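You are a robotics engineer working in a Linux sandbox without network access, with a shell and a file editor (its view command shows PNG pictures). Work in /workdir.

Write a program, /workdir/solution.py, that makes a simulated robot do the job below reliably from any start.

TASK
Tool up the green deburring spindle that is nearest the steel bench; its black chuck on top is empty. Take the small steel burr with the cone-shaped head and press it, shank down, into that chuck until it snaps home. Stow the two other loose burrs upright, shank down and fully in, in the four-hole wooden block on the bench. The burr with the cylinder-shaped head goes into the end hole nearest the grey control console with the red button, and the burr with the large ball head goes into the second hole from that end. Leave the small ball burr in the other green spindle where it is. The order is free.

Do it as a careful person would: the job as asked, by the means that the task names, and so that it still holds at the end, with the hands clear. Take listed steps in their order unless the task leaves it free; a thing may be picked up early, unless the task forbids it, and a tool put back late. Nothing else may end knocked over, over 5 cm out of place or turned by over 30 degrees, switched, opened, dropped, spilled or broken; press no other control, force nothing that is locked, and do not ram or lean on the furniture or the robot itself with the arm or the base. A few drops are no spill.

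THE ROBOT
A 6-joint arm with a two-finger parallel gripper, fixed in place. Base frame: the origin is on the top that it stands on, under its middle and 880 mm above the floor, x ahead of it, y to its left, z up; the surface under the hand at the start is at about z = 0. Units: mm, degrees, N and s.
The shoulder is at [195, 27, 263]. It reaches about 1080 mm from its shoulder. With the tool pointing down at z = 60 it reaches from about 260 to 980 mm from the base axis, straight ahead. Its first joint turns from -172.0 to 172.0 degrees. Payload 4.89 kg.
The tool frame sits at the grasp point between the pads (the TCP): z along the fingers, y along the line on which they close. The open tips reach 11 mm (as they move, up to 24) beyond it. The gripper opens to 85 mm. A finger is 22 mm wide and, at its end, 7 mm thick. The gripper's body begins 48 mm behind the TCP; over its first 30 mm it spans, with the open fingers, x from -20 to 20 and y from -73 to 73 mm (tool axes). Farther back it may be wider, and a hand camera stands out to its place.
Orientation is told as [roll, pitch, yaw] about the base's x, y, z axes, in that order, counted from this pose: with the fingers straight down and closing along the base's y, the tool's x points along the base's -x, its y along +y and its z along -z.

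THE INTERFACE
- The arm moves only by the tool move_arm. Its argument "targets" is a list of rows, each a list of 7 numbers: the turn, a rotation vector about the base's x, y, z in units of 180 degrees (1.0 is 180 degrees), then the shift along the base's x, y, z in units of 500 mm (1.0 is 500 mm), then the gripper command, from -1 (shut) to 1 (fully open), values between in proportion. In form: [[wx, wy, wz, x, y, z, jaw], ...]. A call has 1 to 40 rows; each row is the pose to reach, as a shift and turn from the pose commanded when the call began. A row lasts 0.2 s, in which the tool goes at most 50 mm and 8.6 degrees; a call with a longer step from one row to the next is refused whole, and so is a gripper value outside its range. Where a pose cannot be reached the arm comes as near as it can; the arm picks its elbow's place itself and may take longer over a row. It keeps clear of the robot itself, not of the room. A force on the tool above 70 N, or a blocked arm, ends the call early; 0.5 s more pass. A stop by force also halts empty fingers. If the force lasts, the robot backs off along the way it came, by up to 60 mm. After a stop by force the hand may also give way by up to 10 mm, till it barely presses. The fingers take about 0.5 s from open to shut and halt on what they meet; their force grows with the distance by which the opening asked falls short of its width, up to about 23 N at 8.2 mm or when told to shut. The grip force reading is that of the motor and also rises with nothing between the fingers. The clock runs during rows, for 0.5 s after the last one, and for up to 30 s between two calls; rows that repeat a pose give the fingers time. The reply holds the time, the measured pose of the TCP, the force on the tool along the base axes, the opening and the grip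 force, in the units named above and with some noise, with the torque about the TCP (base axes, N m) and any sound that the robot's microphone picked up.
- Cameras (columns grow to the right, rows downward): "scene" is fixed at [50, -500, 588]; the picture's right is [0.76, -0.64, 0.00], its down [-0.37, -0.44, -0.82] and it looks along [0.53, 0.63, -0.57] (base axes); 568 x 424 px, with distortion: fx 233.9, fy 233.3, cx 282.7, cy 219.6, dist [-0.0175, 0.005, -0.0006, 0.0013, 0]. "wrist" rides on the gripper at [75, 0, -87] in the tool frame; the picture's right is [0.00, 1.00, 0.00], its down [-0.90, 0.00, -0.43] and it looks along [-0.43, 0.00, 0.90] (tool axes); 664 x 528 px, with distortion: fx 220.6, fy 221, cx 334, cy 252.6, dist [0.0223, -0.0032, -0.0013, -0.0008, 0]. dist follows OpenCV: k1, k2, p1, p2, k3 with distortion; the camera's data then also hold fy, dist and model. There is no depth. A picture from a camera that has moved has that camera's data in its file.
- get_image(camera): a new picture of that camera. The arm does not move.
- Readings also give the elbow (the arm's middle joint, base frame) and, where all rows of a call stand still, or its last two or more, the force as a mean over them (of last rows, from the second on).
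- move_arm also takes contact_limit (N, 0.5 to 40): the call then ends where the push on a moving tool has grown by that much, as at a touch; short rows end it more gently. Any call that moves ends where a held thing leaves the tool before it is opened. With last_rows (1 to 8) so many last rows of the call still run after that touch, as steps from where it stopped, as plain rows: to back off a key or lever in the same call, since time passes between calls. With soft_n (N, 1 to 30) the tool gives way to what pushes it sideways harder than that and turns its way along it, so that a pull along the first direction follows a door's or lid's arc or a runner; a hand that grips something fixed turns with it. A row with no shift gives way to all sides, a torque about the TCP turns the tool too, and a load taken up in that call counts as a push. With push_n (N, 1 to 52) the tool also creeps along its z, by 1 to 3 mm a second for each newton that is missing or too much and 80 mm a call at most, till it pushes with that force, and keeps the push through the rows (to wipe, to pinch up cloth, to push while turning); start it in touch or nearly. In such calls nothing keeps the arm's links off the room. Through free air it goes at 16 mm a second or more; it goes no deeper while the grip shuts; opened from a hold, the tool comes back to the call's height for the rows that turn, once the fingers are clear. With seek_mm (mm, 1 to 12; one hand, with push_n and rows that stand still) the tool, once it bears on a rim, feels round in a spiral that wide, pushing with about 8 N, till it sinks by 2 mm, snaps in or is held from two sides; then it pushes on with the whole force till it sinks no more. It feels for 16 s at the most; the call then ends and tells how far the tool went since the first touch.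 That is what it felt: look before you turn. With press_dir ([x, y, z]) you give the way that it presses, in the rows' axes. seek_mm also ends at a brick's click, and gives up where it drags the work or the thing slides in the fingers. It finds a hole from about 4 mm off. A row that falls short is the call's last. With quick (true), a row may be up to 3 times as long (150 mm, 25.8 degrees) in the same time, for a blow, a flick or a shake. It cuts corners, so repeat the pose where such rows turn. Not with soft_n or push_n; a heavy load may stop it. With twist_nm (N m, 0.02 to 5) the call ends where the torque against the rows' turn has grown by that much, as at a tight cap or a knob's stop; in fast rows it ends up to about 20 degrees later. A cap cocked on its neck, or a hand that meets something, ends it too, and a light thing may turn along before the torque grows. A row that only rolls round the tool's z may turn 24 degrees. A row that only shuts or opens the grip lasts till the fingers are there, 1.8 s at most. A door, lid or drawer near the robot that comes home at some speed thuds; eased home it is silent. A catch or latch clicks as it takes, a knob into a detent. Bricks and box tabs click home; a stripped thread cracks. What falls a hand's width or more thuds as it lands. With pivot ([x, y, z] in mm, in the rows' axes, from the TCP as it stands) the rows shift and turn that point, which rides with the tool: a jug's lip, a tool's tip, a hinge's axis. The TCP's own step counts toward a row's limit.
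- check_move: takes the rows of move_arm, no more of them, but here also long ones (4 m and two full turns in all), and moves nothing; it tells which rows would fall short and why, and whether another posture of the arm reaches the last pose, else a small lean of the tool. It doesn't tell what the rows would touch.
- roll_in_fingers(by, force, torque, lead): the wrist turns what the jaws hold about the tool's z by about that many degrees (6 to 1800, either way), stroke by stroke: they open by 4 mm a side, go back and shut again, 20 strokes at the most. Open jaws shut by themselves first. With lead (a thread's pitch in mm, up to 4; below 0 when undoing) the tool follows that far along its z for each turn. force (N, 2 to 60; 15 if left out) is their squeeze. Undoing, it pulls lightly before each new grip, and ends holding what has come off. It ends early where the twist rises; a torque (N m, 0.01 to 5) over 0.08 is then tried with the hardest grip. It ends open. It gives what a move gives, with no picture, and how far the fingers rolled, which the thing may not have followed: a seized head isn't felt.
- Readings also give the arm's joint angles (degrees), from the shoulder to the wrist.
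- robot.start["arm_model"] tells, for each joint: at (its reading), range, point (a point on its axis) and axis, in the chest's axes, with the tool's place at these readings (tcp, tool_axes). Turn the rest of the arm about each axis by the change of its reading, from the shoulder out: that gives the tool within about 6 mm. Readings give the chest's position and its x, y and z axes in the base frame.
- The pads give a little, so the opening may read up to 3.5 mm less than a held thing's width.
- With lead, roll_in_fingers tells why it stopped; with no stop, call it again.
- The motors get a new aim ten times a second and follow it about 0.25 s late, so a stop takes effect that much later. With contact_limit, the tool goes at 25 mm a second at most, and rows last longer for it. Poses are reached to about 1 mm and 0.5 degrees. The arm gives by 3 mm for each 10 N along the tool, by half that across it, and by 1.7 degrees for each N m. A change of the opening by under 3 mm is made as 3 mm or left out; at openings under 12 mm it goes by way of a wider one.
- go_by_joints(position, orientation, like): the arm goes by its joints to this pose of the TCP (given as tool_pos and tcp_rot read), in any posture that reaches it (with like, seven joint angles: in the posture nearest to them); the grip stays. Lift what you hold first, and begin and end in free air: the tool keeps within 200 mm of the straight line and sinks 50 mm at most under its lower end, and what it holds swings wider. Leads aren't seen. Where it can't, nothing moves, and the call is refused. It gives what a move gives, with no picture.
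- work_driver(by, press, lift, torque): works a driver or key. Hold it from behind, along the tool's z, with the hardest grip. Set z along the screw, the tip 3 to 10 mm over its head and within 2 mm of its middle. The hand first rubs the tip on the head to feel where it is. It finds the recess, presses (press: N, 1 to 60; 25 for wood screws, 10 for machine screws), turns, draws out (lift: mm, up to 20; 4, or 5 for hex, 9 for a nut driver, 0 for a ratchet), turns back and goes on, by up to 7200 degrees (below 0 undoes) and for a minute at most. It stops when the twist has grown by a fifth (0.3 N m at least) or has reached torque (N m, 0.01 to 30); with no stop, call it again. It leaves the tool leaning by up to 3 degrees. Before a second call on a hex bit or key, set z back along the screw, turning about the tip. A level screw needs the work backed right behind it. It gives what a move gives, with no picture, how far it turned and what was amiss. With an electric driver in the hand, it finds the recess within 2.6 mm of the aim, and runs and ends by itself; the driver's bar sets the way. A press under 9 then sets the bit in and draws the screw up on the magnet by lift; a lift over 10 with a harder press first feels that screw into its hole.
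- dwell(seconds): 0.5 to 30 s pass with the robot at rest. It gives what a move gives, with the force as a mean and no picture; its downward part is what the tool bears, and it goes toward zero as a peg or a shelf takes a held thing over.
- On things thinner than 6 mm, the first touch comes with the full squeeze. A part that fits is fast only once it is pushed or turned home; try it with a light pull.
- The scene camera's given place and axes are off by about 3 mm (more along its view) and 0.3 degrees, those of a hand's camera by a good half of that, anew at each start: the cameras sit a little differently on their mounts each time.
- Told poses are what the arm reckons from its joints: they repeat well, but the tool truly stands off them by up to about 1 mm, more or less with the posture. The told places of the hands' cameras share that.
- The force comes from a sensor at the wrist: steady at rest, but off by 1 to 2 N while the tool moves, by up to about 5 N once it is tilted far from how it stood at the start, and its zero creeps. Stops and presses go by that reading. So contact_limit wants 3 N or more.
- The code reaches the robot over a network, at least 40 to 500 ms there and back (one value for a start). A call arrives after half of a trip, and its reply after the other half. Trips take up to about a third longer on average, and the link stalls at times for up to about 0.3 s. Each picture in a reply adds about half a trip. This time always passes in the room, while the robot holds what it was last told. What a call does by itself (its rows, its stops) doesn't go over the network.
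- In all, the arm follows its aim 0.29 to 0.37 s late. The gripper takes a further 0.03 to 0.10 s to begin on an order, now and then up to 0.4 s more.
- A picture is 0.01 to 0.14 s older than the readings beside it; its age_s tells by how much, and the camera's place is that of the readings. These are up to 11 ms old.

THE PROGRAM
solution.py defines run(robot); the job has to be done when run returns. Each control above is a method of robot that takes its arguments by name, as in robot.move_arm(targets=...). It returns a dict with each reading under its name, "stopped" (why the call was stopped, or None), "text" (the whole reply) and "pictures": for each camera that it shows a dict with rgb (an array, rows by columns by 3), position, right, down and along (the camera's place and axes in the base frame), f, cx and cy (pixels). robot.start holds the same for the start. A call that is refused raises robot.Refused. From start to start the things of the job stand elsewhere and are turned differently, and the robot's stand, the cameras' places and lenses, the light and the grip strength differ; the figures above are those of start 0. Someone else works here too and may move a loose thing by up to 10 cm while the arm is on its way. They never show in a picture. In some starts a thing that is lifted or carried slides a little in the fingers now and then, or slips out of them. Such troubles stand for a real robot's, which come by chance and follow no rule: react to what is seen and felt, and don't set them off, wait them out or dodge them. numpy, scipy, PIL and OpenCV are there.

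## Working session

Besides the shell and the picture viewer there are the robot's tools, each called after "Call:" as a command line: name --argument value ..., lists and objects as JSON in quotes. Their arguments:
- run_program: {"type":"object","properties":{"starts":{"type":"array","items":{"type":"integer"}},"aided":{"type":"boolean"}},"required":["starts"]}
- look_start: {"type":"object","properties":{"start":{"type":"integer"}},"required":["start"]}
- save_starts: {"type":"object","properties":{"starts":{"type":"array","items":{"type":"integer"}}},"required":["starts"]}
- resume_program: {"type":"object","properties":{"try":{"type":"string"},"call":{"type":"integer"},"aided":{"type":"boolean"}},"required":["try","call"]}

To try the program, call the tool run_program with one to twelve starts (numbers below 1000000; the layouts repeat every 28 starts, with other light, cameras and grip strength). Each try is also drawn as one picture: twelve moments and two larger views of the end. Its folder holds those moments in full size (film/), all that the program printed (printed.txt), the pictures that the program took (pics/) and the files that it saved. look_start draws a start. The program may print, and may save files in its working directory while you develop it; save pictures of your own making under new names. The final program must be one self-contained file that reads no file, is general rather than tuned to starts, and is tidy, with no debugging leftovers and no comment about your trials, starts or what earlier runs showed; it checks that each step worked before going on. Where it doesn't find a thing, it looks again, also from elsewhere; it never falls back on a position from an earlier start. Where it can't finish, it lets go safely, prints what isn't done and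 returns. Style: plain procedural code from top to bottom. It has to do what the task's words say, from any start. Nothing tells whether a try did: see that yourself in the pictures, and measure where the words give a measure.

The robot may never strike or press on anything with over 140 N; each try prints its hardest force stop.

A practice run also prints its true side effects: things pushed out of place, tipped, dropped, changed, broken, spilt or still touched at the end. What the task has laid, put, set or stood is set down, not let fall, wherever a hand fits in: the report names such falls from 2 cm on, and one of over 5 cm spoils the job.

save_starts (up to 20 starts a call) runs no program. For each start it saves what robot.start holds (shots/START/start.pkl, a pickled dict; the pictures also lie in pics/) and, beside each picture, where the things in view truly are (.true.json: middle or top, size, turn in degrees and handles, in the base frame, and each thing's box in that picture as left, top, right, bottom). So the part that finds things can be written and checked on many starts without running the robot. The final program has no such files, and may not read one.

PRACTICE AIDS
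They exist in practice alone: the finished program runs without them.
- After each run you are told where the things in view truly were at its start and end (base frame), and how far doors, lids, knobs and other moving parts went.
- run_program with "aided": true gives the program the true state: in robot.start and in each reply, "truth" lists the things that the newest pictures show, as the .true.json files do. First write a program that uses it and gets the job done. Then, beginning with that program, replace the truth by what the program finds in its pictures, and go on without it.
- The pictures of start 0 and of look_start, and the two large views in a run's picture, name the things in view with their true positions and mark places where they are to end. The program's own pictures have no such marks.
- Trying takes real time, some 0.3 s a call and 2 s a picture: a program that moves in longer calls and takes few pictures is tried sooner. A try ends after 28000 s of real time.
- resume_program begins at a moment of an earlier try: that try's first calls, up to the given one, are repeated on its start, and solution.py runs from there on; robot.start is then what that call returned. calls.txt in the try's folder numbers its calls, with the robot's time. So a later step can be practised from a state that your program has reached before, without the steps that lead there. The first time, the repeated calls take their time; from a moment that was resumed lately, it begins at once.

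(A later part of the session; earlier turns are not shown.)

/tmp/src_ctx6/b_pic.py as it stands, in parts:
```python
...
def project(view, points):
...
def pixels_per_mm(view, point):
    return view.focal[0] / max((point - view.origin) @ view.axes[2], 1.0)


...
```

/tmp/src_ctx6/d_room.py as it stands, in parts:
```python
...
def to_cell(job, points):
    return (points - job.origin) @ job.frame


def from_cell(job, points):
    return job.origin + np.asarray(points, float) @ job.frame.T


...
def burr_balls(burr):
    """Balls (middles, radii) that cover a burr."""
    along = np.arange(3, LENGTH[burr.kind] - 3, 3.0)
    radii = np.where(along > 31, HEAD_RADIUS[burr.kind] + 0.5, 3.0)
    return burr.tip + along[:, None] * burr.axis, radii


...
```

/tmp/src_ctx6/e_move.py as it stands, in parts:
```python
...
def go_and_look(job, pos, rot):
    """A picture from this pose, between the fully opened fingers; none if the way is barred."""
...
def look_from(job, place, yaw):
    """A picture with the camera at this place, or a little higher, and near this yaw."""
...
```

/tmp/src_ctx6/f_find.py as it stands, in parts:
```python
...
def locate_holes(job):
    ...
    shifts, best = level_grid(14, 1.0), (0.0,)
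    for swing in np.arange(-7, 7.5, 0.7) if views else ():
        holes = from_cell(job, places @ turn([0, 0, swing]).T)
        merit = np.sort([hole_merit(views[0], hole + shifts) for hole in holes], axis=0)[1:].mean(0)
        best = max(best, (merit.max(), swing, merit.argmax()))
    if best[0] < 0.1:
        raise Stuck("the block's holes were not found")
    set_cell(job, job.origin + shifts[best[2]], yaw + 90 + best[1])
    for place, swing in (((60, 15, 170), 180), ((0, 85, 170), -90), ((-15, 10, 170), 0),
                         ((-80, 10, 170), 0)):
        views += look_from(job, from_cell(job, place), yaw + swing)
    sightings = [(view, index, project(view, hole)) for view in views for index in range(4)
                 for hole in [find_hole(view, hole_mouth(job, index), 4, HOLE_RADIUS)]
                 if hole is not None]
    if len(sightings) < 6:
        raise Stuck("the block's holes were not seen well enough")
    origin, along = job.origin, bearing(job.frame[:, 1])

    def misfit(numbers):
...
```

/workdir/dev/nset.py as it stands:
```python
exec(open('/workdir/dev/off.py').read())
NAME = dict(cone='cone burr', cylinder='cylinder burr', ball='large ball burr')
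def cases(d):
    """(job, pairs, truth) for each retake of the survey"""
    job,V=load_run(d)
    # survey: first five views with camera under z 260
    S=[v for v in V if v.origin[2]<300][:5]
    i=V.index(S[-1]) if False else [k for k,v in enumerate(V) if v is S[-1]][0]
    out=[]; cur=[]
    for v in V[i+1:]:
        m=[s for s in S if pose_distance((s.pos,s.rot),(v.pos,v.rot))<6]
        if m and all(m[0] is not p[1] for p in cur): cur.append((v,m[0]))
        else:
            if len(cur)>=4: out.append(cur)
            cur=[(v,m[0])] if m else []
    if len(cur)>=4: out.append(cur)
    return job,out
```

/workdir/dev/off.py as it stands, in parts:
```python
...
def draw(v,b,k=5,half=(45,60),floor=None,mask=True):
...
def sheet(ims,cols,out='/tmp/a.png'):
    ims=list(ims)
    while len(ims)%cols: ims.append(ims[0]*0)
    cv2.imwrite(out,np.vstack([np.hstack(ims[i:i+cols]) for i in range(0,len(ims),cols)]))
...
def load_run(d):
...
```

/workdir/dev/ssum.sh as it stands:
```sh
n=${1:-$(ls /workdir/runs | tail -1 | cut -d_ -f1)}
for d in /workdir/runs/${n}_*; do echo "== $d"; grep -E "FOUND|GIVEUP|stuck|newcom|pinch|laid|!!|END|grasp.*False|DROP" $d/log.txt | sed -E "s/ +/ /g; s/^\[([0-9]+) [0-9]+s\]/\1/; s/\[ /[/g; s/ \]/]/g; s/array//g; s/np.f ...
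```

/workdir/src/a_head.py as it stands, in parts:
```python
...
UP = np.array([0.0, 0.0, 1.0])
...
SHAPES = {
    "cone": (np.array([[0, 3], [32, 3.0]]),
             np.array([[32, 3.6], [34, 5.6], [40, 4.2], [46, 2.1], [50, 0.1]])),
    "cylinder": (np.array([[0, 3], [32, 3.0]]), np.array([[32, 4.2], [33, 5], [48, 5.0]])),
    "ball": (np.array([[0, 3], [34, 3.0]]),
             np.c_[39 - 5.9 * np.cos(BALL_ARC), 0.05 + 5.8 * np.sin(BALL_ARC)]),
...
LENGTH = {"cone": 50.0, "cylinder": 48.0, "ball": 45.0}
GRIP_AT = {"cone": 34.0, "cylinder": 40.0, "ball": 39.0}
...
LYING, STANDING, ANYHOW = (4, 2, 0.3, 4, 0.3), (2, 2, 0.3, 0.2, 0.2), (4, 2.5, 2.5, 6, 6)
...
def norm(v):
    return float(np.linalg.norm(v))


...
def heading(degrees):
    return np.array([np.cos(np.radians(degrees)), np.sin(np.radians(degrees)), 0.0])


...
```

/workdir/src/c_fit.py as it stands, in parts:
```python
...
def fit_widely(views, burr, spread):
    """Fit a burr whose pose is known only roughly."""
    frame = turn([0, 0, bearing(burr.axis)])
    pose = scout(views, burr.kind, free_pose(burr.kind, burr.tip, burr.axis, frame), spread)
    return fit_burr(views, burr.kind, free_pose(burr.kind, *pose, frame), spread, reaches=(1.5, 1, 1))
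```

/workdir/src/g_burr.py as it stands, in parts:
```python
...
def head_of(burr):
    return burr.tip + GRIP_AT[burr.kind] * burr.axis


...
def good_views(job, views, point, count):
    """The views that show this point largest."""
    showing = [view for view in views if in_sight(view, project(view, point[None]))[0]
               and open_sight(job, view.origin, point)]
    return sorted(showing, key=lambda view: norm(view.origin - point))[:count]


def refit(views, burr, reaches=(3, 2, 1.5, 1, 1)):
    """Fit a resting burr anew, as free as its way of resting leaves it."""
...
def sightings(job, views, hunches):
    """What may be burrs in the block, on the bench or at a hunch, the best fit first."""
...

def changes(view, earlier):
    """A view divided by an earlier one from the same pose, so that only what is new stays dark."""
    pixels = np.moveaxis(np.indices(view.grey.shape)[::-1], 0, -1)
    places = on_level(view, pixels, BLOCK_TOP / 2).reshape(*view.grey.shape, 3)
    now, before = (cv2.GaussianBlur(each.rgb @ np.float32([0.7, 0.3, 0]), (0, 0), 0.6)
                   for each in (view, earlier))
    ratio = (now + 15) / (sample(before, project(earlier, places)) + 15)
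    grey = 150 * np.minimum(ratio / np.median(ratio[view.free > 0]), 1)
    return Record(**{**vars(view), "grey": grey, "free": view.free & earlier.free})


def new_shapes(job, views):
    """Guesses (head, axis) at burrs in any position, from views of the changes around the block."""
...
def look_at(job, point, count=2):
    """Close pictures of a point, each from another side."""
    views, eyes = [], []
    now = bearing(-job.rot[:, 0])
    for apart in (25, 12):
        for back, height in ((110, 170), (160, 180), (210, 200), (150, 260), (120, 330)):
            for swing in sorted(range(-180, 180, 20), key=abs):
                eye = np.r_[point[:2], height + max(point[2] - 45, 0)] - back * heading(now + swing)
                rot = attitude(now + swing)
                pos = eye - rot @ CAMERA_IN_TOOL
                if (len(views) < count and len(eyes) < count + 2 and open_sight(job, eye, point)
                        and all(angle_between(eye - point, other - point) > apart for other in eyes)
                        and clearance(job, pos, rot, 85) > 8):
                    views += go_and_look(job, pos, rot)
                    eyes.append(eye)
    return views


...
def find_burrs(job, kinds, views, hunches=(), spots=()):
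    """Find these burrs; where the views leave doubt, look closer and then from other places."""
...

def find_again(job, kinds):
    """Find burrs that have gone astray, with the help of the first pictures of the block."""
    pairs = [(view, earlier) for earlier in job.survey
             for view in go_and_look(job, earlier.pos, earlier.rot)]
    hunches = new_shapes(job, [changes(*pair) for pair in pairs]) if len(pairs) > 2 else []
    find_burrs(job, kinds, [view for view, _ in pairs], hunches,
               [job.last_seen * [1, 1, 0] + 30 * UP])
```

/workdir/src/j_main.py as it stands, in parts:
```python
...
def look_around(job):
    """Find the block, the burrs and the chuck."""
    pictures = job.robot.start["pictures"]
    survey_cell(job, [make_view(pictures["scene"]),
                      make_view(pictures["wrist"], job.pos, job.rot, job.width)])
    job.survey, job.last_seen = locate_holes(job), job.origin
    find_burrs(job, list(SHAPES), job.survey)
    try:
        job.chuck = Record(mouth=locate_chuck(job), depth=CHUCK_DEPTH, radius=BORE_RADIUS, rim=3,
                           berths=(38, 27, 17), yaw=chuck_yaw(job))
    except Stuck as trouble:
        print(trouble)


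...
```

```bash
cd /workdir && sh dev/ssum.sh
```

```text
== /workdir/runs/043_start13
[35] !! None ['heard: thud'] [-0.9, 0.1, -1.3] [305.3, -285.9, 134.3] 23.9
47 FOUND ball 0.8, 'err', 1, 'az', 23 true [33 26 23], 0 calls 12
74 FOUND cylinder 0.84, 'err', 0, 'az', 148 true [6 -4 32], 86 calls 12
101 FOUND cone 0.84, 'err', 1, 'az', -128 true [3 32 53], 0 calls 13
128 FOUND ball 0.74, 'err', 1, 'az', 86 true [26 21 23], 0 calls 12
128 pinch [-7. 4. 33] 148 14, 0, 0, 0, 12, 2.4
132 grasp cylinder False 45.3
132 stuck the cylinder burr was not where it had been seen
145 FOUND cylinder 0.72, 'err', 1, 'az', 150 true [4 -6 32], 86 calls 13
145 pinch [-9. 1. 33] 150 3, 0, 0, 0, 19, 1.5
154 stuck the arm did not reach its goal
154 pinch [-9. 1. 32] 150 24.0, 82, 0, 0, 56.0, 0.3
156 stuck the arm did not reach its goal
156 GIVEUP cylinder [2 -9 32], 86
158 grasp cone False 45.0
158 stuck the cone burr was not where it had been seen
170 FOUND cone 0.72, 'err', 1, 'az', -114 true [6 -22 35], 105 calls 12
198 FOUND cone 0.88, 'err', 0, 'az', -114 true [-35 -34 5], 86 calls 13
225 FOUND ball 0.82, 'err', 1, 'az', -1 true [16 12 51], 0 calls 12
225 pinch [-38. -42. 5] -114 None
225 stuck no grip with room for the cone burr
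225 pinch [-38. -42. 5] -114 None
225 stuck no grip with room for the cone burr
225 GIVEUP cone [-35 -34 5], 86
250 FOUND ball 0.81, 'err', 1, 'az', -140 true [41 58 23], 0 calls 12
276 FOUND ball 0.84, 'err', 1, 'az', -67 true [9 -55 51], 0 calls 12
303 FOUND ball 0.9, 'err', 1, 'az', 180 true [-48 72 5], 86 calls 13
330 FOUND ball 0.86, 'err', 1, 'az', 69 true [-36 16 5], 86 calls 12
330 pinch [-30. 31. 5] 69 3, 0, 0, -5, 12, 0.3
347 laid [-93. 32. 5]
359 FOUND ball 0.9, 'err', 1, 'az', 70 true [-99 16 5], 86 calls 12
389 FOUND ball 0.86, 'err', 1, 'az', 111 true [-40 37 5], 86 calls 13
453 FOUND ball None true [10 59 32], 84 calls 49
453 END 11
== /workdir/runs/043_start2
49 FOUND ball 0.81, 'err', 1, 'az', 39 true [37 44 23], 0 calls 12
76 FOUND cylinder 0.85, 'err', 1, 'az', 147 true [-54 28 4], 87 calls 12
101 FOUND cone 0.79, 'err', 64, 'az', -52 true [-39 52 17], 129 calls 12
107 grasp ball False 45.2
107 stuck the ball burr was not where it had been seen
120 FOUND ball 0.81, 'err', 1, 'az', 36 true [37 44 23], 0 calls 13
124 grasp ball False 45.2
124 stuck the ball burr was not where it had been seen
137 FOUND ball 0.83, 'err', 1, 'az', 21 true [37 44 23], 0 calls 13
143 grasp ball False 45.2
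143 stuck the ball burr was not where it had been seen
156 FOUND ball 0.81, 'err', 1, 'az', -24 true [37 44 23], 0 calls 13
160 grasp ball False 45.2
160 stuck the ball burr was not where it had been seen
173 FOUND ball 0.82, 'err', 1, 'az', -4 true [37 44 23], 0 calls 13
177 grasp ball False 45.2
177 stuck the ball burr was not where it had been seen
190 FOUND ball 0.77, 'err', 1, 'az', -3 true [37 44 23], 0 calls 13
217 FOUND ball 0.85, 'err', 1, 'az', 57 true [41 32 23], 0 calls 12
232 grasp cylinder False 12.7
232 stuck the cylinder burr was not where it had been seen
245 FOUND cylinder 0.83, 'err', 1, 'az', 145 true [-52 30 4], 87 calls 13
260 grasp cylinder False 12.7
260 stuck the cylinder burr was not where it had been seen
273 FOUND cylinder 0.81, 'err', 1, 'az', 145 true [-50 32 4], 87 calls 13
287 grasp cylinder False 12.7
287 stuck the cylinder burr was not where it had been seen
299 FOUND cylinder 0.85, 'err', 1, 'az', 146 true [-48 33 4], 87 calls 12
314 grasp cylinder False 12.7
314 stuck the cylinder burr was not where it had been seen
327 FOUND cylinder 0.85, 'err', 1, 'az', 147 true [-48 32 4], 87 calls 13
356 FOUND cylinder 0.71, 'err', 0, 'az', 39 true [52 26 4], 87 calls 13
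359 grasp cone False 45.2
359 stuck the cone burr was not where it had been seen
371 FOUND cone 0.69, 'err', 1, 'az', 111 true [-32 45 5], 86 calls 12
371 pinch [-35. 54. 5] 111 25.0, 72, 0, -7.5, 58.0, -0.5
[383] !! stopped in row 4: the force on the tool passed its limit at 70 N the readings are from after the stop; the commanded pose
385 grasp cone False 30.4
385 stuck the cone burr was not where it had been seen
397 FOUND cone 0.83, 'err', 0, 'az', 131 true [-39 35 5], 86 calls 12
426 FOUND cone 0.77, 'err', 1, 'az', -44 true [-1 46 33], 86 calls 13
451 FOUND ball 0.81, 'err', 1, 'az', -54 true [-4 -10 51], 0 calls 12
480 FOUND cylinder 0.83, 'err', 1, 'az', 22 true [-90 -56 4], 87 calls 13
507 FOUND cone 0.86, 'err', 1, 'az', 11 true [43 87 5], 86 calls 12
510 grasp ball False 45.2
510 stuck the ball burr was not where it had been seen
522 FOUND ball 0.72, 'err', 1, 'az', 109 true [-30 -0 5], 86 calls 12
522 pinch [-36. 16. 5] 109 22.5, 72, 0, 7.5, 53.0, -0.5
526 grasp ball False 45.2
526 stuck the ball burr was not where it had been seen
539 FOUND ball 0.75, 'err', 1, 'az', 109 true [-30 -0 5], 86 calls 13
539 pinch [-36. 16. 6] 109 22.5, 72, 0, 7.5, 53.0, -4.5
543 grasp ball False 45.2
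543 stuck the ball burr was not where it had been seen
556 FOUND ball 0.74, 'err', 1, 'az', 109 true [-30 -0 5], 86 calls 13
556 pinch [-36. 16. 5] 109 22.5, 72, 0, 7.5, 53.0, -8.5
562 grasp ball False 45.2
562 stuck the ball burr was not where it had been seen
575 FOUND ball 0.74, 'err', 1, 'az', 109 true [-30 -0 5], 86 calls 13
575 pinch [-36. 16. 5] 109 22.5, 72, 0, -7.5, 53.0, -12.4
589 grasp ball False 37.6
589 stuck the ball burr was not where it had been seen
589 GIVEUP ball [-30 -8 5], 86
616 FOUND cylinder 0.82, 'err', 1, 'az', 34 true [46 -6 4], 87 calls 12
684 FOUND cone None true [6 56 33], 85 calls 53
713 FOUND cylinder 0.73, 'err', 1, 'az', 60 true [35 98 4], 87 calls 12
742 FOUND cylinder 0.85, 'err', 0, 'az', -169 true [-44 65 4], 87 calls 13
742 END 12
== /workdir/runs/043_start8
[50] !! stopped in row 31: the held thing left the tool; the commanded pose is now the measured one [] [-0.9, -0.5, -0.3] [398.2, 
50 DROP slip
62 FOUND ball 0.89, 'err', 1, 'az', 79 true [-56 -8 5], 86 calls 12
91 FOUND cylinder 0.75, 'err', 1, 'az', -17 true [-4 27 32], 86 calls 13
118 FOUND cone 0.87, 'err', 1, 'az', 121 true [-49 121 5], 86 calls 13
147 FOUND ball 0.84, 'err', 1, 'az', -167 true [7 -16 32], 85 calls 13
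174 FOUND cylinder 0.74, 'err', 0, 'az', -54 true [-7 10 32], 87 calls 12
202 FOUND cone 0.88, 'err', 1, 'az', -85 true [47 43 5], 86 calls 12
229 FOUND ball 0.91, 'err', 1, 'az', 150 true [-55 50 5], 86 calls 12
257 FOUND cylinder 0.77, 'err', 0, 'az', -163 true [-0 61 32], 87 calls 13
285 FOUND cone 0.78, 'err', 0, 'az', 72 true [33 46 5], 86 calls 12
[299] !! stopped in row 8: the held thing left the tool; the commanded pose is now the measured one [] [-0.9, -1.1, 0.7] [355.3, -
299 DROP slip
311 FOUND ball 0.86, 'err', 1, 'az', 156 true [-102 11 5], 86 calls 12
338 FOUND cylinder 0.79, 'err', 2, 'az', 107 true [-42 -16 4], 87 calls 12
338 pinch [36. 54. 5] 72 25.0, 108, 0, 5, 58.0, -0.3
346 grasp cone False 58.2
346 stuck the cone burr was not where it had been seen
358 FOUND cone 0.76, 'err', 0, 'az', 72 true [33 46 5], 86 calls 12
358 pinch [36. 54. 6] 72 25.0, 108, 0, -5, 58.0, -4.5
376 laid [61. 24. 6]
389 FOUND cone 0.88, 'err', 1, 'az', 72 true [58 17 5], 86 calls 13
418 FOUND cone 0.81, 'err', 1, 'az', -151 true [-19 -4 31], 90 calls 13
418 END 12
```

```bash
cd /workdir && cat dev/t12.py; grep -E "^\[(9[0-9]|10[0-9]) " runs/043_start2/log.txt | cut -c1-260; echo; grep -E "^\[(1[3-5][0-9]) " runs/043_start13/log.txt | cut -c1-600;  grep -E "^\[(4[0-2][0-9]) " runs/043_start13/log.txt | cut -c1-260
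```

```text
exec(open('/workdir/dev/off.py').read())
# crops around a cell point: run x y z calls...
d=sys.argv[1]; job,V=load_run('/workdir/runs/'+d); c=np.array(list(map(float,sys.argv[2].split(','))))
lo,hi=int(sys.argv[3]),int(sys.argv[4]); ims=[]
for v in V:
    if lo<=v.meta['n']<=hi:
        p=project(v,from_cell(job,c)[None])[0]
        if not(0<p[0]<664 and 0<p[1]<400): continue
        k=3; M=np.array([[k,0,-(p[0]-50)*k],[0,k,-(p[1]-50)*k]],float)
        im=cv2.warpAffine((255*(v.rgb[:,:,::-1]/255.)**.8).astype(np.uint8),M,(100*k,100*k),flags=cv2.INTER_CUBIC)
        cv2.putText(im,str(v.meta['n']),(2,14),0,.5,(0,0,255)); ims.append(im)
sheet(ims[:12],4)
[101 255s]   sight ['cyl [-67.  36.   5.] 0.85 0.13 1.4', 'con [14. 52. 63.] 0.79 0.79 2.0', 'bal [37. 43. 39.] 0.76 0.23 1.6', 'cyl [104.  45.   5.] 0.41 0.08 0.0']
[101 255s] FOUND cone (0.79, 'err', 64, 'az', -52) true (array([-39.,  52.,  17.]), 129) calls 12
[101 255s] move ball (array([-179.6,   15. ,   -5. ,   24. ,    2.9]), array([  0., -18.,  28.]))
[107 280s]  grasp ball False 45.2
[107 280s] stuck the ball burr was not where it had been seen

[132 374s]  grasp cylinder False 45.3
[132 374s] stuck the cylinder burr was not where it had been seen
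[145 419s]   sight ['cyl [-9.  1. 33.] 0.72 0.72 1.4', 'bal [26. 21. 39.] 0.67 0.21 1.6', 'bal [-19.  36.   6.] 0.50 0.04 0.0', 'bal [102.  85.   5.] 0.43 0.06 0.0', 'cyl [-17. -32.   7.] 0.42 0.07 0.0']
[145 419s] FOUND cylinder (0.72, 'err', 1, 'az', 150) true (array([ 4., -6., 32.]), 86) calls 13
[145 419s] move cylinder None
[145 419s]  pinch [-9.  1. 33.] 150 (3, 0, 0, 0, 19, 1.5)
[154 439s] GLIDE [(array([ 293., -332.,   74.]), array([-30.,   0.])), (array([ 293., -332.,   54.]), array([-30.,   0.])), (array([ 294., -335.,   63.]), array([-30.,   0.]))] ['tcp_rot: [-0.2, 0.0, -29.9]', 'joint angles: [-74.1, 18.3, 0.0, 138.9, 157.3, 90.2, -44.2]', 'elbow: [102.8, -125.9, 667.1]', "joints allow a turn about the tool's z of: [220.0, -130.0]"]
[154 439s] grasp RAISED the arm did not reach its goal
[154 439s] stuck the arm did not reach its goal
[154 439s] move cylinder None
[154 439s]  pinch [-9.  1. 32.] 150 (24.0, 82, 0, 0, 56.0, 0.3)
[156 449s] GLIDE [(array([ 294., -335.,   63.]), array([-30.,   0.])), (array([ 275., -322.,  120.]), array([-128.,    0.])), (array([ 274., -319.,  110.]), array([-127.,   -0.]))] ['tcp_rot: [0.2, -0.4, -127.3]', 'joint angles: [-76.5, 7.0, 0.0, 141.2, 148.6, 90.1, 50.7]', 'elbow: [79.1, -49.0, 684.9]', "joints allow a turn about the tool's z of: [120.0, -220.0]"]
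[156 449s] grasp RAISED the arm did not reach its goal
[156 449s] stuck the arm did not reach its goal
[156 449s] GIVEUP cylinder (array([ 2., -9., 32.]), 86)
[156 449s] move cone (array([-85.3,  15. ,   0. ,  24. ,   3.7]), array([-0., 54., 28.]))
[158 455s]  grasp cone False 45.0
[158 455s] stuck the cone burr was not where it had been seen
[401 1164s]  grasp ball True 11.2
[416 1207s]   sight ['con [-39. -42.   5.] 0.88 0.23 1.3', 'bal [-11.  -1.  33.] 0.69 0.69 1.4', 'con [-7. 59. 33.] 0.49 0.26 0.0', 'bal [-18.  36.   6.] 0.48 0.08 0.0', 'cyl [105.  44.   4.] 0.41 0.05 0.0']
[422 1228s]   sight ['con [-39. -42.   5.] 0.89 0.24 1.6', 'bal [-11.  -1.  34.] 0.70 0.70 1.6', 'con [103.  83.   4.] 0.54 0.14 1.1', 'bal [-18.  36.   6.] 0.45 0.04 0.0', 'cyl [103. 354.   6.] 0.40 0.04 0.0']
[425 1242s]   sight ['con [-39. -42.   5.] 0.89 0.24 1.6', 'bal [-11.  -1.  34.] 0.70 0.70 1.6', 'con [103.  83.   4.] 0.54 0.14 1.1']
[427 1251s]   sight ['con [-39. -42.   5.] 0.89 0.24 1.6', 'bal [-9. -2. 33.] 0.63 0.63 1.6', 'bal [-18. -35.   5.] 0.48 0.03 0.0', 'con [101.  84.   6.] 0.48 0.01 0.0', 'cyl [-18.  64.   6.] 0.47 0.00 0.0', 'cyl [103. 345.   6.] 0.45 0.09 0.0']
[429 1259s]   sight ['con [-39. -42.   5.] 0.89 0.24 1.6', 'bal [-14.   0.  31.] 0.67 0.67 1.6', 'cyl [-18.  64.   6.] 0.47 0.00 0.0', 'cyl [104.  45.   5.] 0.45 0.05 0.0', 'cyl [103. 345.   6.] 0.45 0.09 0.0', 'bal [-17. -36.   4.] 0.40 0.01 0.0']
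```

```bash
cd /workdir && ls runs/043_start13; sed -n '146,157p' runs/043_start13/calls.txt | cut -c1-700; grep -n "GLIDE" runs/04*/log.txt runs/03[6-9]*/log.txt | cut -c1-420
```

```text
calls.txt
film
film.png
job.pkl
log.txt
pics
printed.txt
solution.py
views.pkl
146 427.1 s move_arm
147 430.9 s move_arm
148 431.0 s get_image
149 433.0 s move_arm
150 433.1 s get_image
151 435.1 s move_arm
152 436.7 s move_arm
153 436.9 s get_image
154 439.0 s move_arm
155 442.5 s move_arm
156 449.4 s move_arm
157 455.4 s move_arm
runs/042_start5/log.txt:65:[270 775s] GLIDE [(array([ 308., -258.,   45.]), array([-50.,   0.])), (array([ 236., -264.,   79.]), array([144.,  -0.])), (array([ 256., -263.,   69.]), array([-168.,    0.]))] ['tcp_rot: [-0.2, 0.3, -167.6]', 'joint angles: [-77.6, 9.8, 0.0, 151.2, 160.8, 89.7, 90.1]', 'elbow: [82.0, -69.0, 682.0]', "joints allow a turn about the tool's z of: [80.0, -260.0]", 'stopped in row 33: the held
runs/043_start13/log.txt:28:[154 439s] GLIDE [(array([ 293., -332.,   74.]), array([-30.,   0.])), (array([ 293., -332.,   54.]), array([-30.,   0.])), (array([ 294., -335.,   63.]), array([-30.,   0.]))] ['tcp_rot: [-0.2, 0.0, -29.9]', 'joint angles: [-74.1, 18.3, 0.0, 138.9, 157.3, 90.2, -44.2]', 'elbow: [102.8, -125.9, 667.1]', "joints allow a turn about the tool's z of: [220.0, -130.0]"]
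runs/043_start13/log.txt:33:[156 449s] GLIDE [(array([ 294., -335.,   63.]), array([-30.,   0.])), (array([ 275., -322.,  120.]), array([-128.,    0.])), (array([ 274., -319.,  110.]), array([-127.,   -0.]))] ['tcp_rot: [0.2, -0.4, -127.3]', 'joint angles: [-76.5, 7.0, 0.0, 141.2, 148.6, 90.1, 50.7]', 'elbow: [79.1, -49.0, 684.9]', "joints allow a turn about the tool's z of: [120.0, -220.0]"]
runs/043_start8/log.txt:10:[50 148s] GLIDE [(array([ 202., -281.,   73.]), array([-135.,  -15.])), (array([ 213., -270.,  131.]), array([-135.,  -15.])), (array([440., -21.,  95.]), array([-28., -15.])), (array([398., -66., 102.]), array([-48., -12.]))] ['tcp_rot: [0.7, -11.6, -47.8]', 'joint angles: [-32.2, 5.1, 0.0, 154.3, 170.9, 92.4, 15.4]', 'elbow: [96.0, -13.8, 685.9]', "joints allow a turn about the tool's z o
runs/043_start8/log.txt:49:[299 834s] GLIDE [(array([323., -40.,  47.]), array([16., 15.])), (array([ 358., -117.,  110.]), array([16., 15.])), (array([372., -66., 103.]), array([82., 15.])), (array([ 355., -111.,  105.]), array([16., 15.]))] ['tcp_rot: [0.0, 14.9, 15.8]', 'joint angles: [-36.2, 4.6, 0.0, 143.1, 138.4, 101.8, -51.1]', 'elbow: [92.0, -15.0, 686.9]', "joints allow a turn about the tool's z of: [220.0, 
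runs/036_start0/log.txt:36:[156 292s] GLIDE [(array([ 173., -300.,   45.]), array([180.,   0.])), (array([ 225., -279.,   62.]), array([-180.,  -42.])), (array([ 209., -286.,   57.]), array([180., -29.]))] ['tcp_rot: [0.4, -29.4, 179.8]', 'joint angles: [-66.8, 20.2, 0.0, 141.6, 149.7, 116.9, 116.2]', 'elbow: [124.1, -132.1, 662.1]', "joints allow a turn about the tool's z of: [50.0, -290.0]", 'stopped in row 9: the 
runs/038_start11/log.txt:8:[39 100s] GLIDE [(array([ 268., -259.,   73.]), array([180., -15.])), (array([ 252., -336.,   95.]), array([ -4., -15.])), (array([ 252., -336.,   95.]), array([ -6., -15.]))] ['tcp_rot: [0.5, -15.0, -6.0]', 'joint angles: [-90.8, 8.7, 0.0, 146.4, 156.0, 75.0, -84.7]', 'elbow: [66.1, -64.9, 683.0]', "joints allow a turn about the tool's z of: [260.0, -90.0]", 'stopped in row 12: the held th
runs/038_start11/log.txt:53:[195 447s] GLIDE [(array([ 172., -280.,   69.]), array([ -0., -18.])), (array([ 179., -286.,  110.]), array([-80.,  -0.])), (array([ 216., -355.,  157.]), array([-80., -18.])), (array([ 220., -373.,  100.]), array([-80., -18.])), (array([ 178., -284.,  100.]), array([-62.,  -2.]))] ['tcp_rot: [3.5, -2.0, -61.6]', 'joint angles: [-96.8, -2.0, 0.0, 153.8, 151.4, 86.0, -35.3]', 'elbow: [68.9,
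runs/038_start26/log.txt:20:[75 182s] GLIDE [(array([ 217., -309.,   86.]), array([-28., -15.])), (array([ 250., -305.,  130.]), array([-156.,  -16.])), (array([ 358., -103.,  344.]), array([-156.,  -16.])), (array([ 296., -218.,  223.]), array([-158.,  -16.]))] ['tcp_rot: [0.5, -16.0, -157.5]', 'joint angles: [-54.9, -13.7, 0.0, 137.0, 120.2, 105.8, 102.9]', 'elbow: [7.9, 87.2, 676.0]', "joints allow a turn about th
runs/038_start26/log.txt:29:[98 245s] GLIDE [(array([ 123., -350.,   44.]), array([180.,   0.])), (array([ 174., -329.,   62.]), array([180., -42.])), (array([ 174., -330.,   62.]), array([-180.,  -42.]))] ['tcp_rot: [0.1, -41.8, -179.8]', 'joint angles: [-68.3, 26.1, 0.0, 135.3, 143.4, 128.4, 117.8]', 'elbow: [136.1, -171.0, 644.9]', "joints allow a turn about the tool's z of: [50.0, -290.0]", 'stopped in row 14: th
runs/038_start26/log.txt:60:[178 437s] GLIDE [(array([ 233., -228.,   46.]), array([-126.,   15.])), (array([ 275., -283.,  106.]), array([-126.,   15.])), (array([ 261., -329.,   97.]), array([ -0., -26.])), (array([ 261., -329.,   57.]), array([ -0., -26.])), (array([ 267., -308.,  102.]), array([-60.,  -4.]))] ['tcp_rot: [18.7, -4.3, -59.7]', 'joint angles: [-90.4, 6.0, 0.0, 145.5, 145.3, 71.8, -32.5]', 'elbow: [6
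runs/038_start7/log.txt:10:[42 120s] GLIDE [(array([ 436., -140.,   73.]), array([ 14., -15.])), (array([386., 120., 110.]), array([ 94., -15.])), (array([381., 253.,  95.]), array([ 94., -15.])), (array([381., 253.,  95.]), array([ 94., -15.]))] ['tcp_rot: [0.0, -15.4, 93.7]', 'joint angles: [9.2, 11.3, 0.0, 143.3, 156.1, 74.7, -84.3]', 'elbow: [141.0, 20.1, 680.1]', "joints allow a turn about the tool's z of: [260.
runs/039_start2/log.txt:7:[35 84s] GLIDE [(array([ 117., -300.,   73.]), array([173., -15.])), (array([ 307., -252.,  153.]), array([-140.,  -15.])), (array([ 296., -261.,   95.]), array([-140.,  -15.])), (array([ 297., -261.,   98.]), array([-140.,  -15.]))] ['tcp_rot: [-0.1, -14.6, -139.7]', 'joint angles: [-59.9, 9.0, 0.0, 145.7, 157.2, 104.4, 79.5]', 'elbow: [99.2, -54.0, 683.1]', "joints allow a turn about the t
runs/039_start2/log.txt:12:[49 113s] GLIDE [(array([ 170., -300.,   46.]), array([180., -15.])), (array([ 300., -255.,  130.]), array([ 58., -15.])), (array([ 337., -235.,   66.]), array([ 58., -15.])), (array([ 240., -276.,   91.]), array([-53.,   7.]))] ['tcp_rot: [2.0, 7.1, -52.6]', 'joint angles: [-79.8, 5.8, 0.0, 144.9, 143.5, 91.5, -26.9]', 'elbow: [75.0, -40.9, 686.0]', "joints allow a turn about the tool's z 
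runs/039_start2/log.txt:89:[280 847s] GLIDE [(array([ 326., -258.,   44.]), array([-102.,    0.])), (array([ 353., -310.,  102.]), array([152.,   0.])), (array([ 334., -273.,   62.]), array([-134.,    0.]))] ['tcp_rot: [0.0, 0.1, -133.5]', 'joint angles: [-65.3, 16.8, 0.0, 142.2, 159.1, 89.9, 68.2]', 'elbow: [117.9, -109.0, 669.8]', "joints allow a turn about the tool's z of: [100.0, -240.0]", 'stopped in row 11: the
runs/039_start5/log.txt:34:[138 355s] GLIDE [(array([ 306., -323.,   70.]), array([ -3., -15.])), (array([ 305., -323.,  110.]), array([ -3., -15.])), (array([ 272., -352.,   92.]), array([-138.,  -15.])), (array([ 304., -324.,  110.]), array([ -5., -15.]))] ['tcp_rot: [0.2, -14.6, -4.7]', 'joint angles: [-81.5, 7.9, 0.0, 143.9, 155.1, 75.7, -76.4]', 'elbow: [76.0, -56.7, 684.0]', "joints allow a turn about the tool'
runs/039_start5/log.txt:59:[206 624s] GLIDE [(array([ 182., -330.,   44.]), array([-159.,    0.])), (array([ 229., -335.,  110.]), array([-159.,    0.])), (array([ 271., -374.,   64.]), array([6., 0.])), (array([ 221., -334.,   98.]), array([-159.,    0.]))] ['tcp_rot: [0.0, 0.0, -158.6]', 'joint angles: [-85.5, 7.8, 0.0, 143.5, 151.3, 90.0, 73.1]', 'elbow: [71.9, -57.1, 684.1]', "joints allow a turn about the tool's
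```

```bash
cd /workdir && python3 dev/t12.py 043_start13 4,0,33 100 156
```

```text
(no output)
```

View /tmp/a.png

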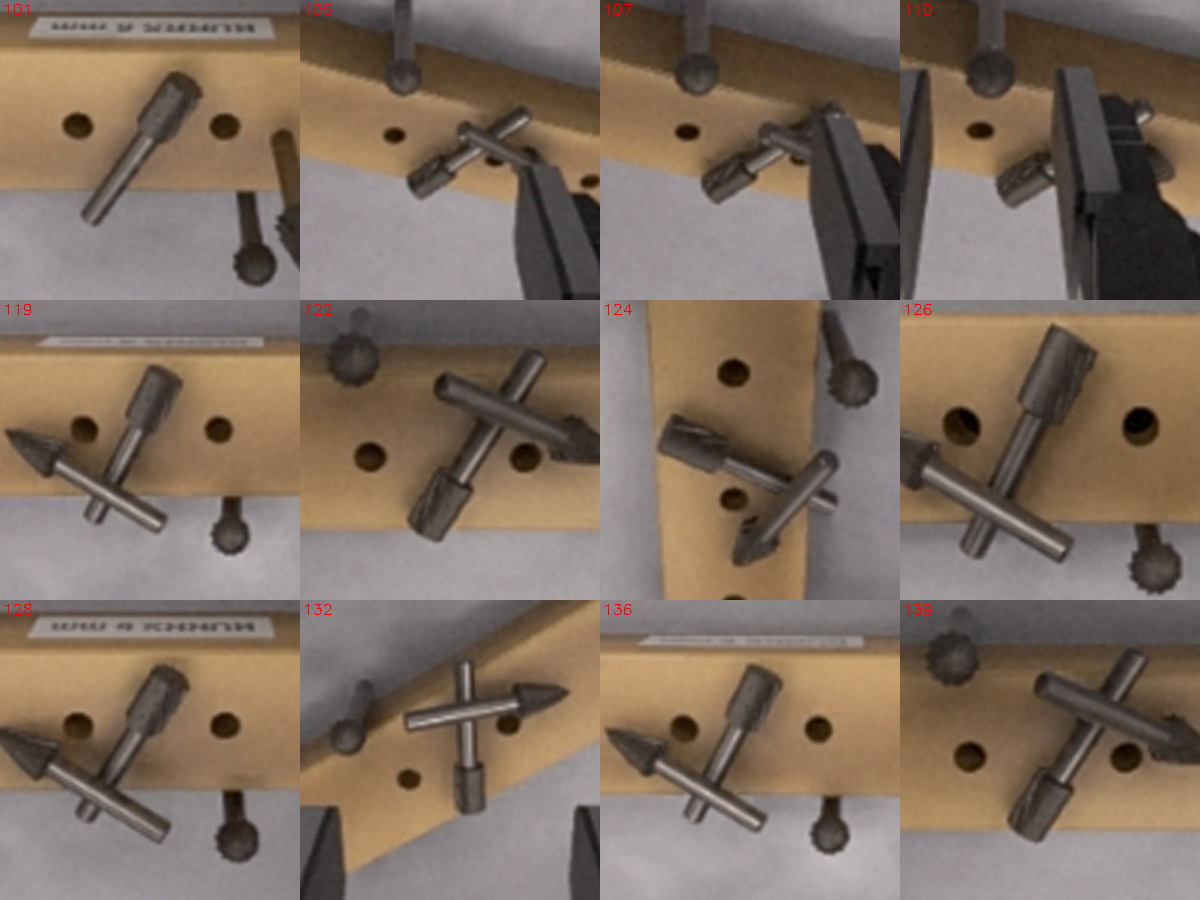

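```bash
cd /workdir && cat > dev/t17.py <<'E'
exec(open('/workdir/dev/nset.py').read())
# grasp views: run:call:kind:az
ims=[]
for a in sys.argv[1:]:
    d,n,k,az=a.split(':'); job,V=load_run('/workdir/runs/'+d); v=[v for v in V if v.meta['n']<=int(n)][-1]
    t=v.meta['truth'][NAME[k]]; ax=np.sin(np.radians(t['tilt']))*job.frame@heading(float(az))+np.cos(np.radians(t['tilt']))*UP
    b=Record(kind=k,tip=np.array(t['centre'])-LENGTH[k]/2*ax,axis=ax,floor=None); f=refit([v],b)
    print(a,round(f.support,2),round(norm(head_of(f)-head_of(b)),1),round(refit([v],b,(1.5,1,1)).support,2)); ims.append(draw(v,f,3,(55,55)))
sheet(ims,4)
E
python3 dev/t17.py 043_start2:107:ball:0 043_start2:124:ball:0 043_start2:143:ball:0 043_start2:160:ball:0 043_start2:177:ball:0 043_start2:526:ball:109 043_start2:543:ball:109 043_start2:562:ball:109 043_start8:346:cone:72 043_start13:132:cylinder:150
```

```text
043_start2:107:ball:0 0.48 0.2 0.48
043_start2:124:ball:0 0.47 0.8 0.47
043_start2:143:ball:0 0.49 0.3 0.49
043_start2:160:ball:0 0.45 1.0 0.46
043_start2:177:ball:0 0.48 0.3 0.48
043_start2:526:ball:109 0.49 0.7 0.49
043_start2:543:ball:109 0.5 0.7 0.5
043_start2:562:ball:109 0.49 0.8 0.49
043_start8:346:cone:72 0.49 0.3 0.49
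043_start13:132:cylinder:150 0.69 1.4 0.69
```

View /tmp/a.png

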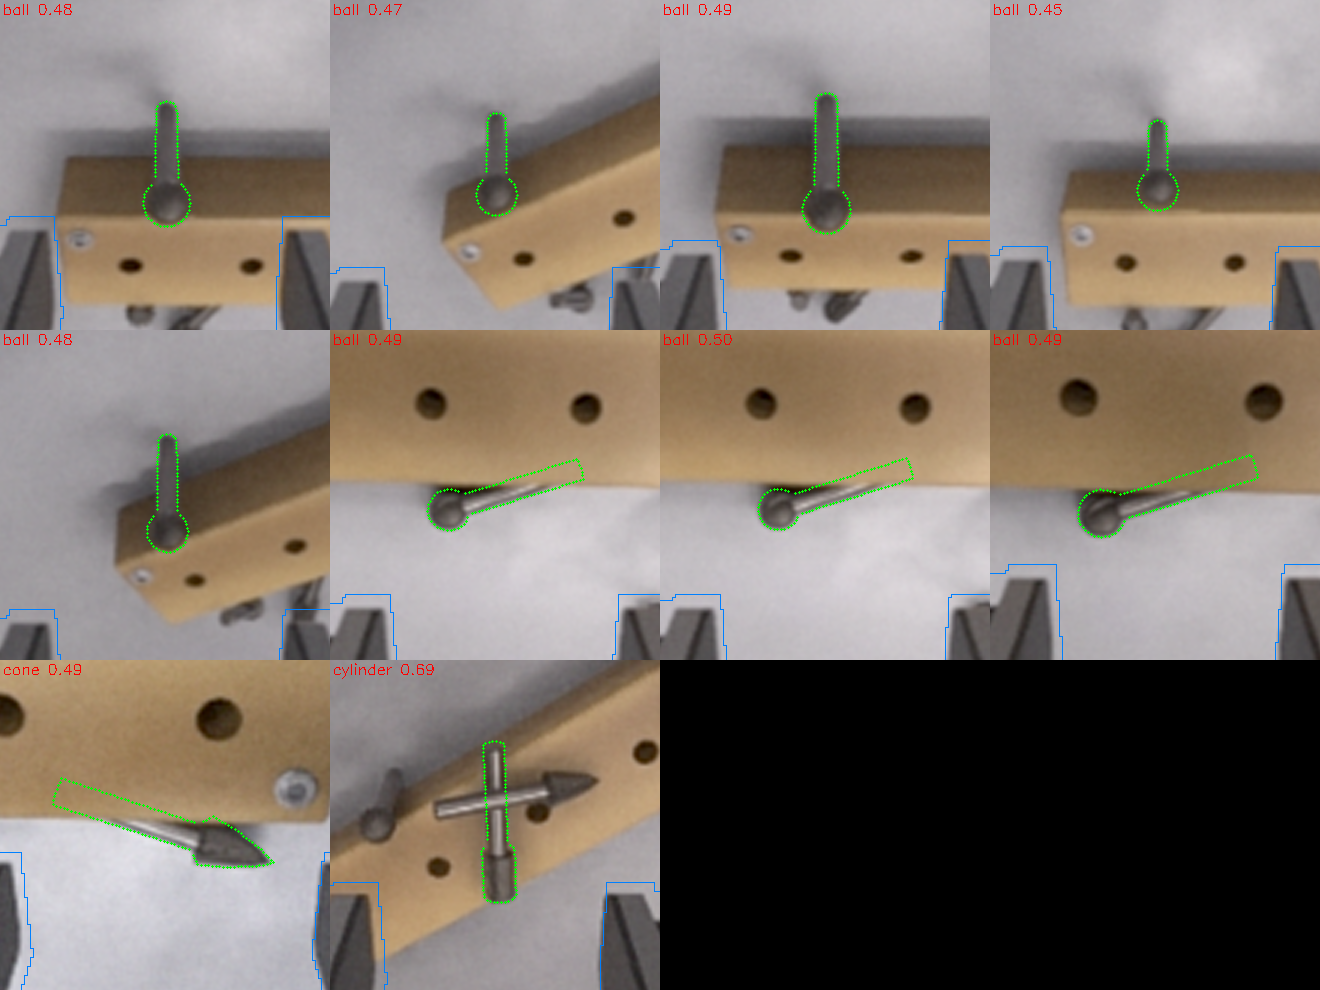

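```bash
cd /workdir && cat > dev/t18.py <<'E'
exec(open('/workdir/dev/nset.py').read())
ims=[]
for d,n,k in (('043_start13',407,'ball'),('043_start2',634,'cone')):
    job,C=cases('/workdir/runs/'+d); c=min(C,key=lambda c:abs(c[0][0].meta['n']-n)); job.burrs={}
    views=[v for v,e in c]; ch=[changes(*p) for p in c]; t=views[-1].meta['truth'][NAME[k]]; ce=np.array(t['centre'])
    print(d,views[0].meta['n'],to_cell(job,ce))
    for h,a in new_shapes(job,ch):
        if norm(h-ce)<30:
            sh=good_views(job,views,h-6*a,4); f=fit_widely(sh,Record(kind=k,tip=h-GRIP_AT[k]*a,axis=a),ANYHOW); print('  ',to_cell(job,h),a@job.frame,round(f.support,2),round(norm(f.tip+LENGTH[k]/2*f.axis-ce)))
    row=[];row2=[]
    for v,x in zip(views,ch):
        p=project(v,ce[None])[0]; s=2.2; M=np.array([[s,0,-(p[0]-55)*s],[0,s,-(p[1]-55)*s]],float)
        row.append(cv2.warpAffine(v.rgb[:,:,::-1],M,(242,242))); row2.append(cv2.cvtColor(cv2.warpAffine(np.clip(x.grey*1.5,0,255).astype(np.uint8),M,(242,242)),8))
    ims+=row+row2
sheet(ims,5)
E
python3 dev/t18.py
```

```text
043_start13 407 [10.31 59.27 32.  ]
043_start2 634 [ 5.99 55.8  33.  ]
```

View /tmp/a.png

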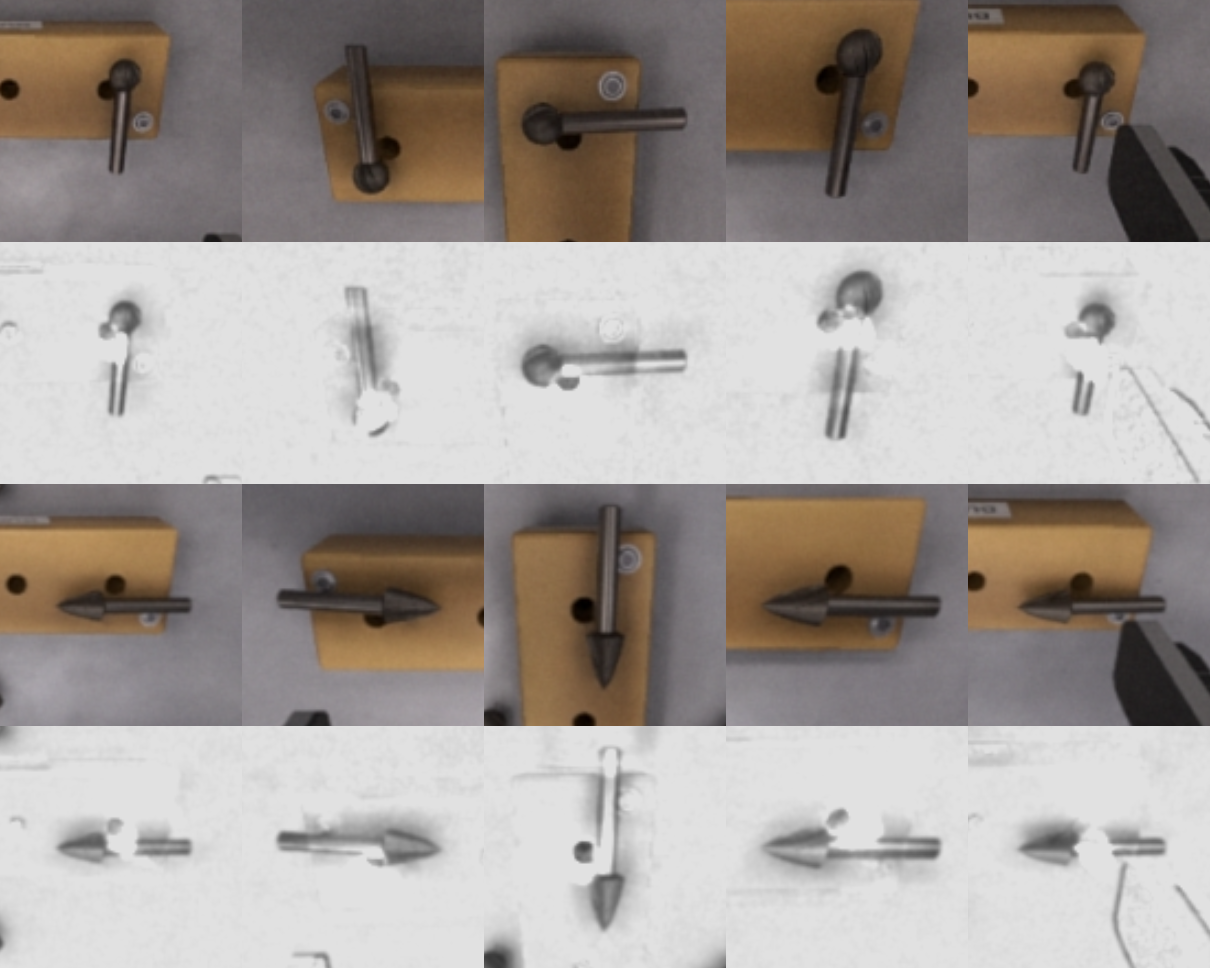

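```bash
cd /workdir && python3 - <<'E'
p='src/g_burr.py'; s=open(p).read()
s=s.replace('''def changes(view, earlier):''','''def paint_out(view, burr):
    """Replace a burr in a picture by the colours around it."""
    mask = np.zeros_like(view.free)
    for middle, radius in zip(*burr_balls(burr)):
        if middle[2] > (burr.floor or 0):
            cv2.circle(mask, project(view, middle).round().astype(int).tolist(),
                       int((radius + 2) * pixels_per_mm(view, middle)) + 1, 1, -1)
    view.rgb = cv2.inpaint(view.rgb, mask & view.free, 3, cv2.INPAINT_TELEA)


def changes(view, earlier):''')
a=s.index('def find_again')
s=s[:a]+'''def find_again(job, kinds):
    """Find burrs that have gone astray, with the help of the first pictures of the block."""
    pairs = [(view, earlier) for earlier in job.survey
             for view in go_and_look(job, earlier.pos, earlier.rot)]
    views = [view for view, _ in pairs]
    # A falling burr may have knocked another one.
    for kind in job.burrs.keys() - job.done:
        showing = good_views(job, views, head_of(job.burrs[kind]), 4)
        if len(showing) > 2 and refit(showing, job.burrs[kind], (1.5, 1)).support < 0.45:
            del job.burrs[kind]
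            kinds = kinds + [kind]
    hunches = new_shapes(job, [changes(*pair) for pair in pairs]) if len(pairs) > 2 else []
    find_burrs(job, kinds, views, hunches, [job.last_seen * [1, 1, 0] + 30 * UP])


'''
s=s.replace('((110, 170), (160, 180), (210, 200), (150, 260), (120, 330))','((110, 185), (160, 185), (210, 200), (150, 260), (120, 330))')
open(p,'w').write(s)
p='src/f_find.py'; s=open(p).read()
s=s.replace('''(((60, 15, 170), 180), ((0, 85, 170), -90), ((-15, 10, 170), 0),
                         ((-80, 10, 170), 0)):
        views += look_from(job, from_cell(job, place), yaw + swing)''','''(((60, 15), 180), ((0, 85), -90), ((-15, 10), 0), ((-80, 10), 0)):
        views += look_from(job, from_cell(job, [*place, 185]), yaw + swing)''')
open(p,'w').write(s)
p='src/j_main.py'; s=open(p).read()
s=s.replace('''    find_burrs(job, list(SHAPES), job.survey)
''','''    find_burrs(job, list(SHAPES), job.survey)
    for view, burr in product(job.survey, job.burrs.values()):
        paint_out(view, burr)
''')
open(p,'w').write(s)
E
cat > dev/t18.py <<'E'
exec(open('/workdir/dev/nset.py').read())
ims=[]
for d,n,k in (('043_start13',407,'ball'),('043_start2',634,'cone')):
    job,C=cases('/workdir/runs/'+d); c=min(C,key=lambda c:abs(c[0][0].meta['n']-n))
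    for v,e in c:
        for b in job.burrs.values(): paint_out(e,b)
    views=[v for v,e in c]; ch=[changes(*p) for p in c]; t=views[-1].meta['truth'][NAME[k]]; ce=np.array(t['centre'])
    job.burrs={}
    for f in sightings(job,views,()):
        if f.support>.6 and f.kind!=k: job.burrs.setdefault(f.kind,f)
    print(d,views[0].meta['n'],to_cell(job,ce),list(job.burrs))
    for h,a in new_shapes(job,ch):
        if norm(h-ce)<30:
            sh=good_views(job,views,h-6*a,4); f=fit_widely(sh,Record(kind=k,tip=h-GRIP_AT[k]*a,axis=a),ANYHOW); print('  ',to_cell(job,h),a@job.frame,round(f.support,2),round(norm(f.tip+LENGTH[k]/2*f.axis-ce)))
        else: print('   other',to_cell(job,h))
    row=[];row2=[]
    for (v,e),x in zip(c,ch):
        p=project(v,ce[None])[0]; s=2.2; M=np.array([[s,0,-(p[0]-55)*s],[0,s,-(p[1]-55)*s]],float)
        row.append(cv2.warpAffine(e.rgb[:,:,::-1],M,(242,242))); row2.append(cv2.cvtColor(cv2.warpAffine(np.clip(x.grey*1.5,0,255).astype(np.uint8),M,(242,242)),8))
    ims+=row+row2
sheet(ims[:10],5)
E
python3 dev/t18.py
```

```text
043_start13 407 [10.31 59.27 32.  ] ['cone']
   other [ 15. -12.  31.]
   other [-15.   3.  34.]
   other [-9. -3. 28.]
   other [-12.   3.  43.]
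   other [ 0. -6. 13.]
   other [ 9. -9. 37.]
   other [ 3. -6. 46.]
   [-6. 54. 43.] [-0.95 -0.08  0.3 ] 0.84 1
   other [-12.  -0.  19.]
   [-3. 57. 34.] [-1.   -0.    0.06] 0.84 1
043_start2 634 [ 5.99 55.8  33.  ] ['cylinder', 'ball']
   other [36. -3. 16.]
   other [54.  9. 19.]
   other [-33.  12.  16.]
   other [27. -6. 19.]
   [ 6. 48. 28.] [ 0.   -1.   -0.02] 0.74 1
   other [-24.   6.  28.]
   other [-24. -15.  19.]
   other [45.  6. 28.]
   [ 3. 45. 37.] [-0.04 -0.98  0.18] 0.57 4
   other [36.  3. 25.]
```

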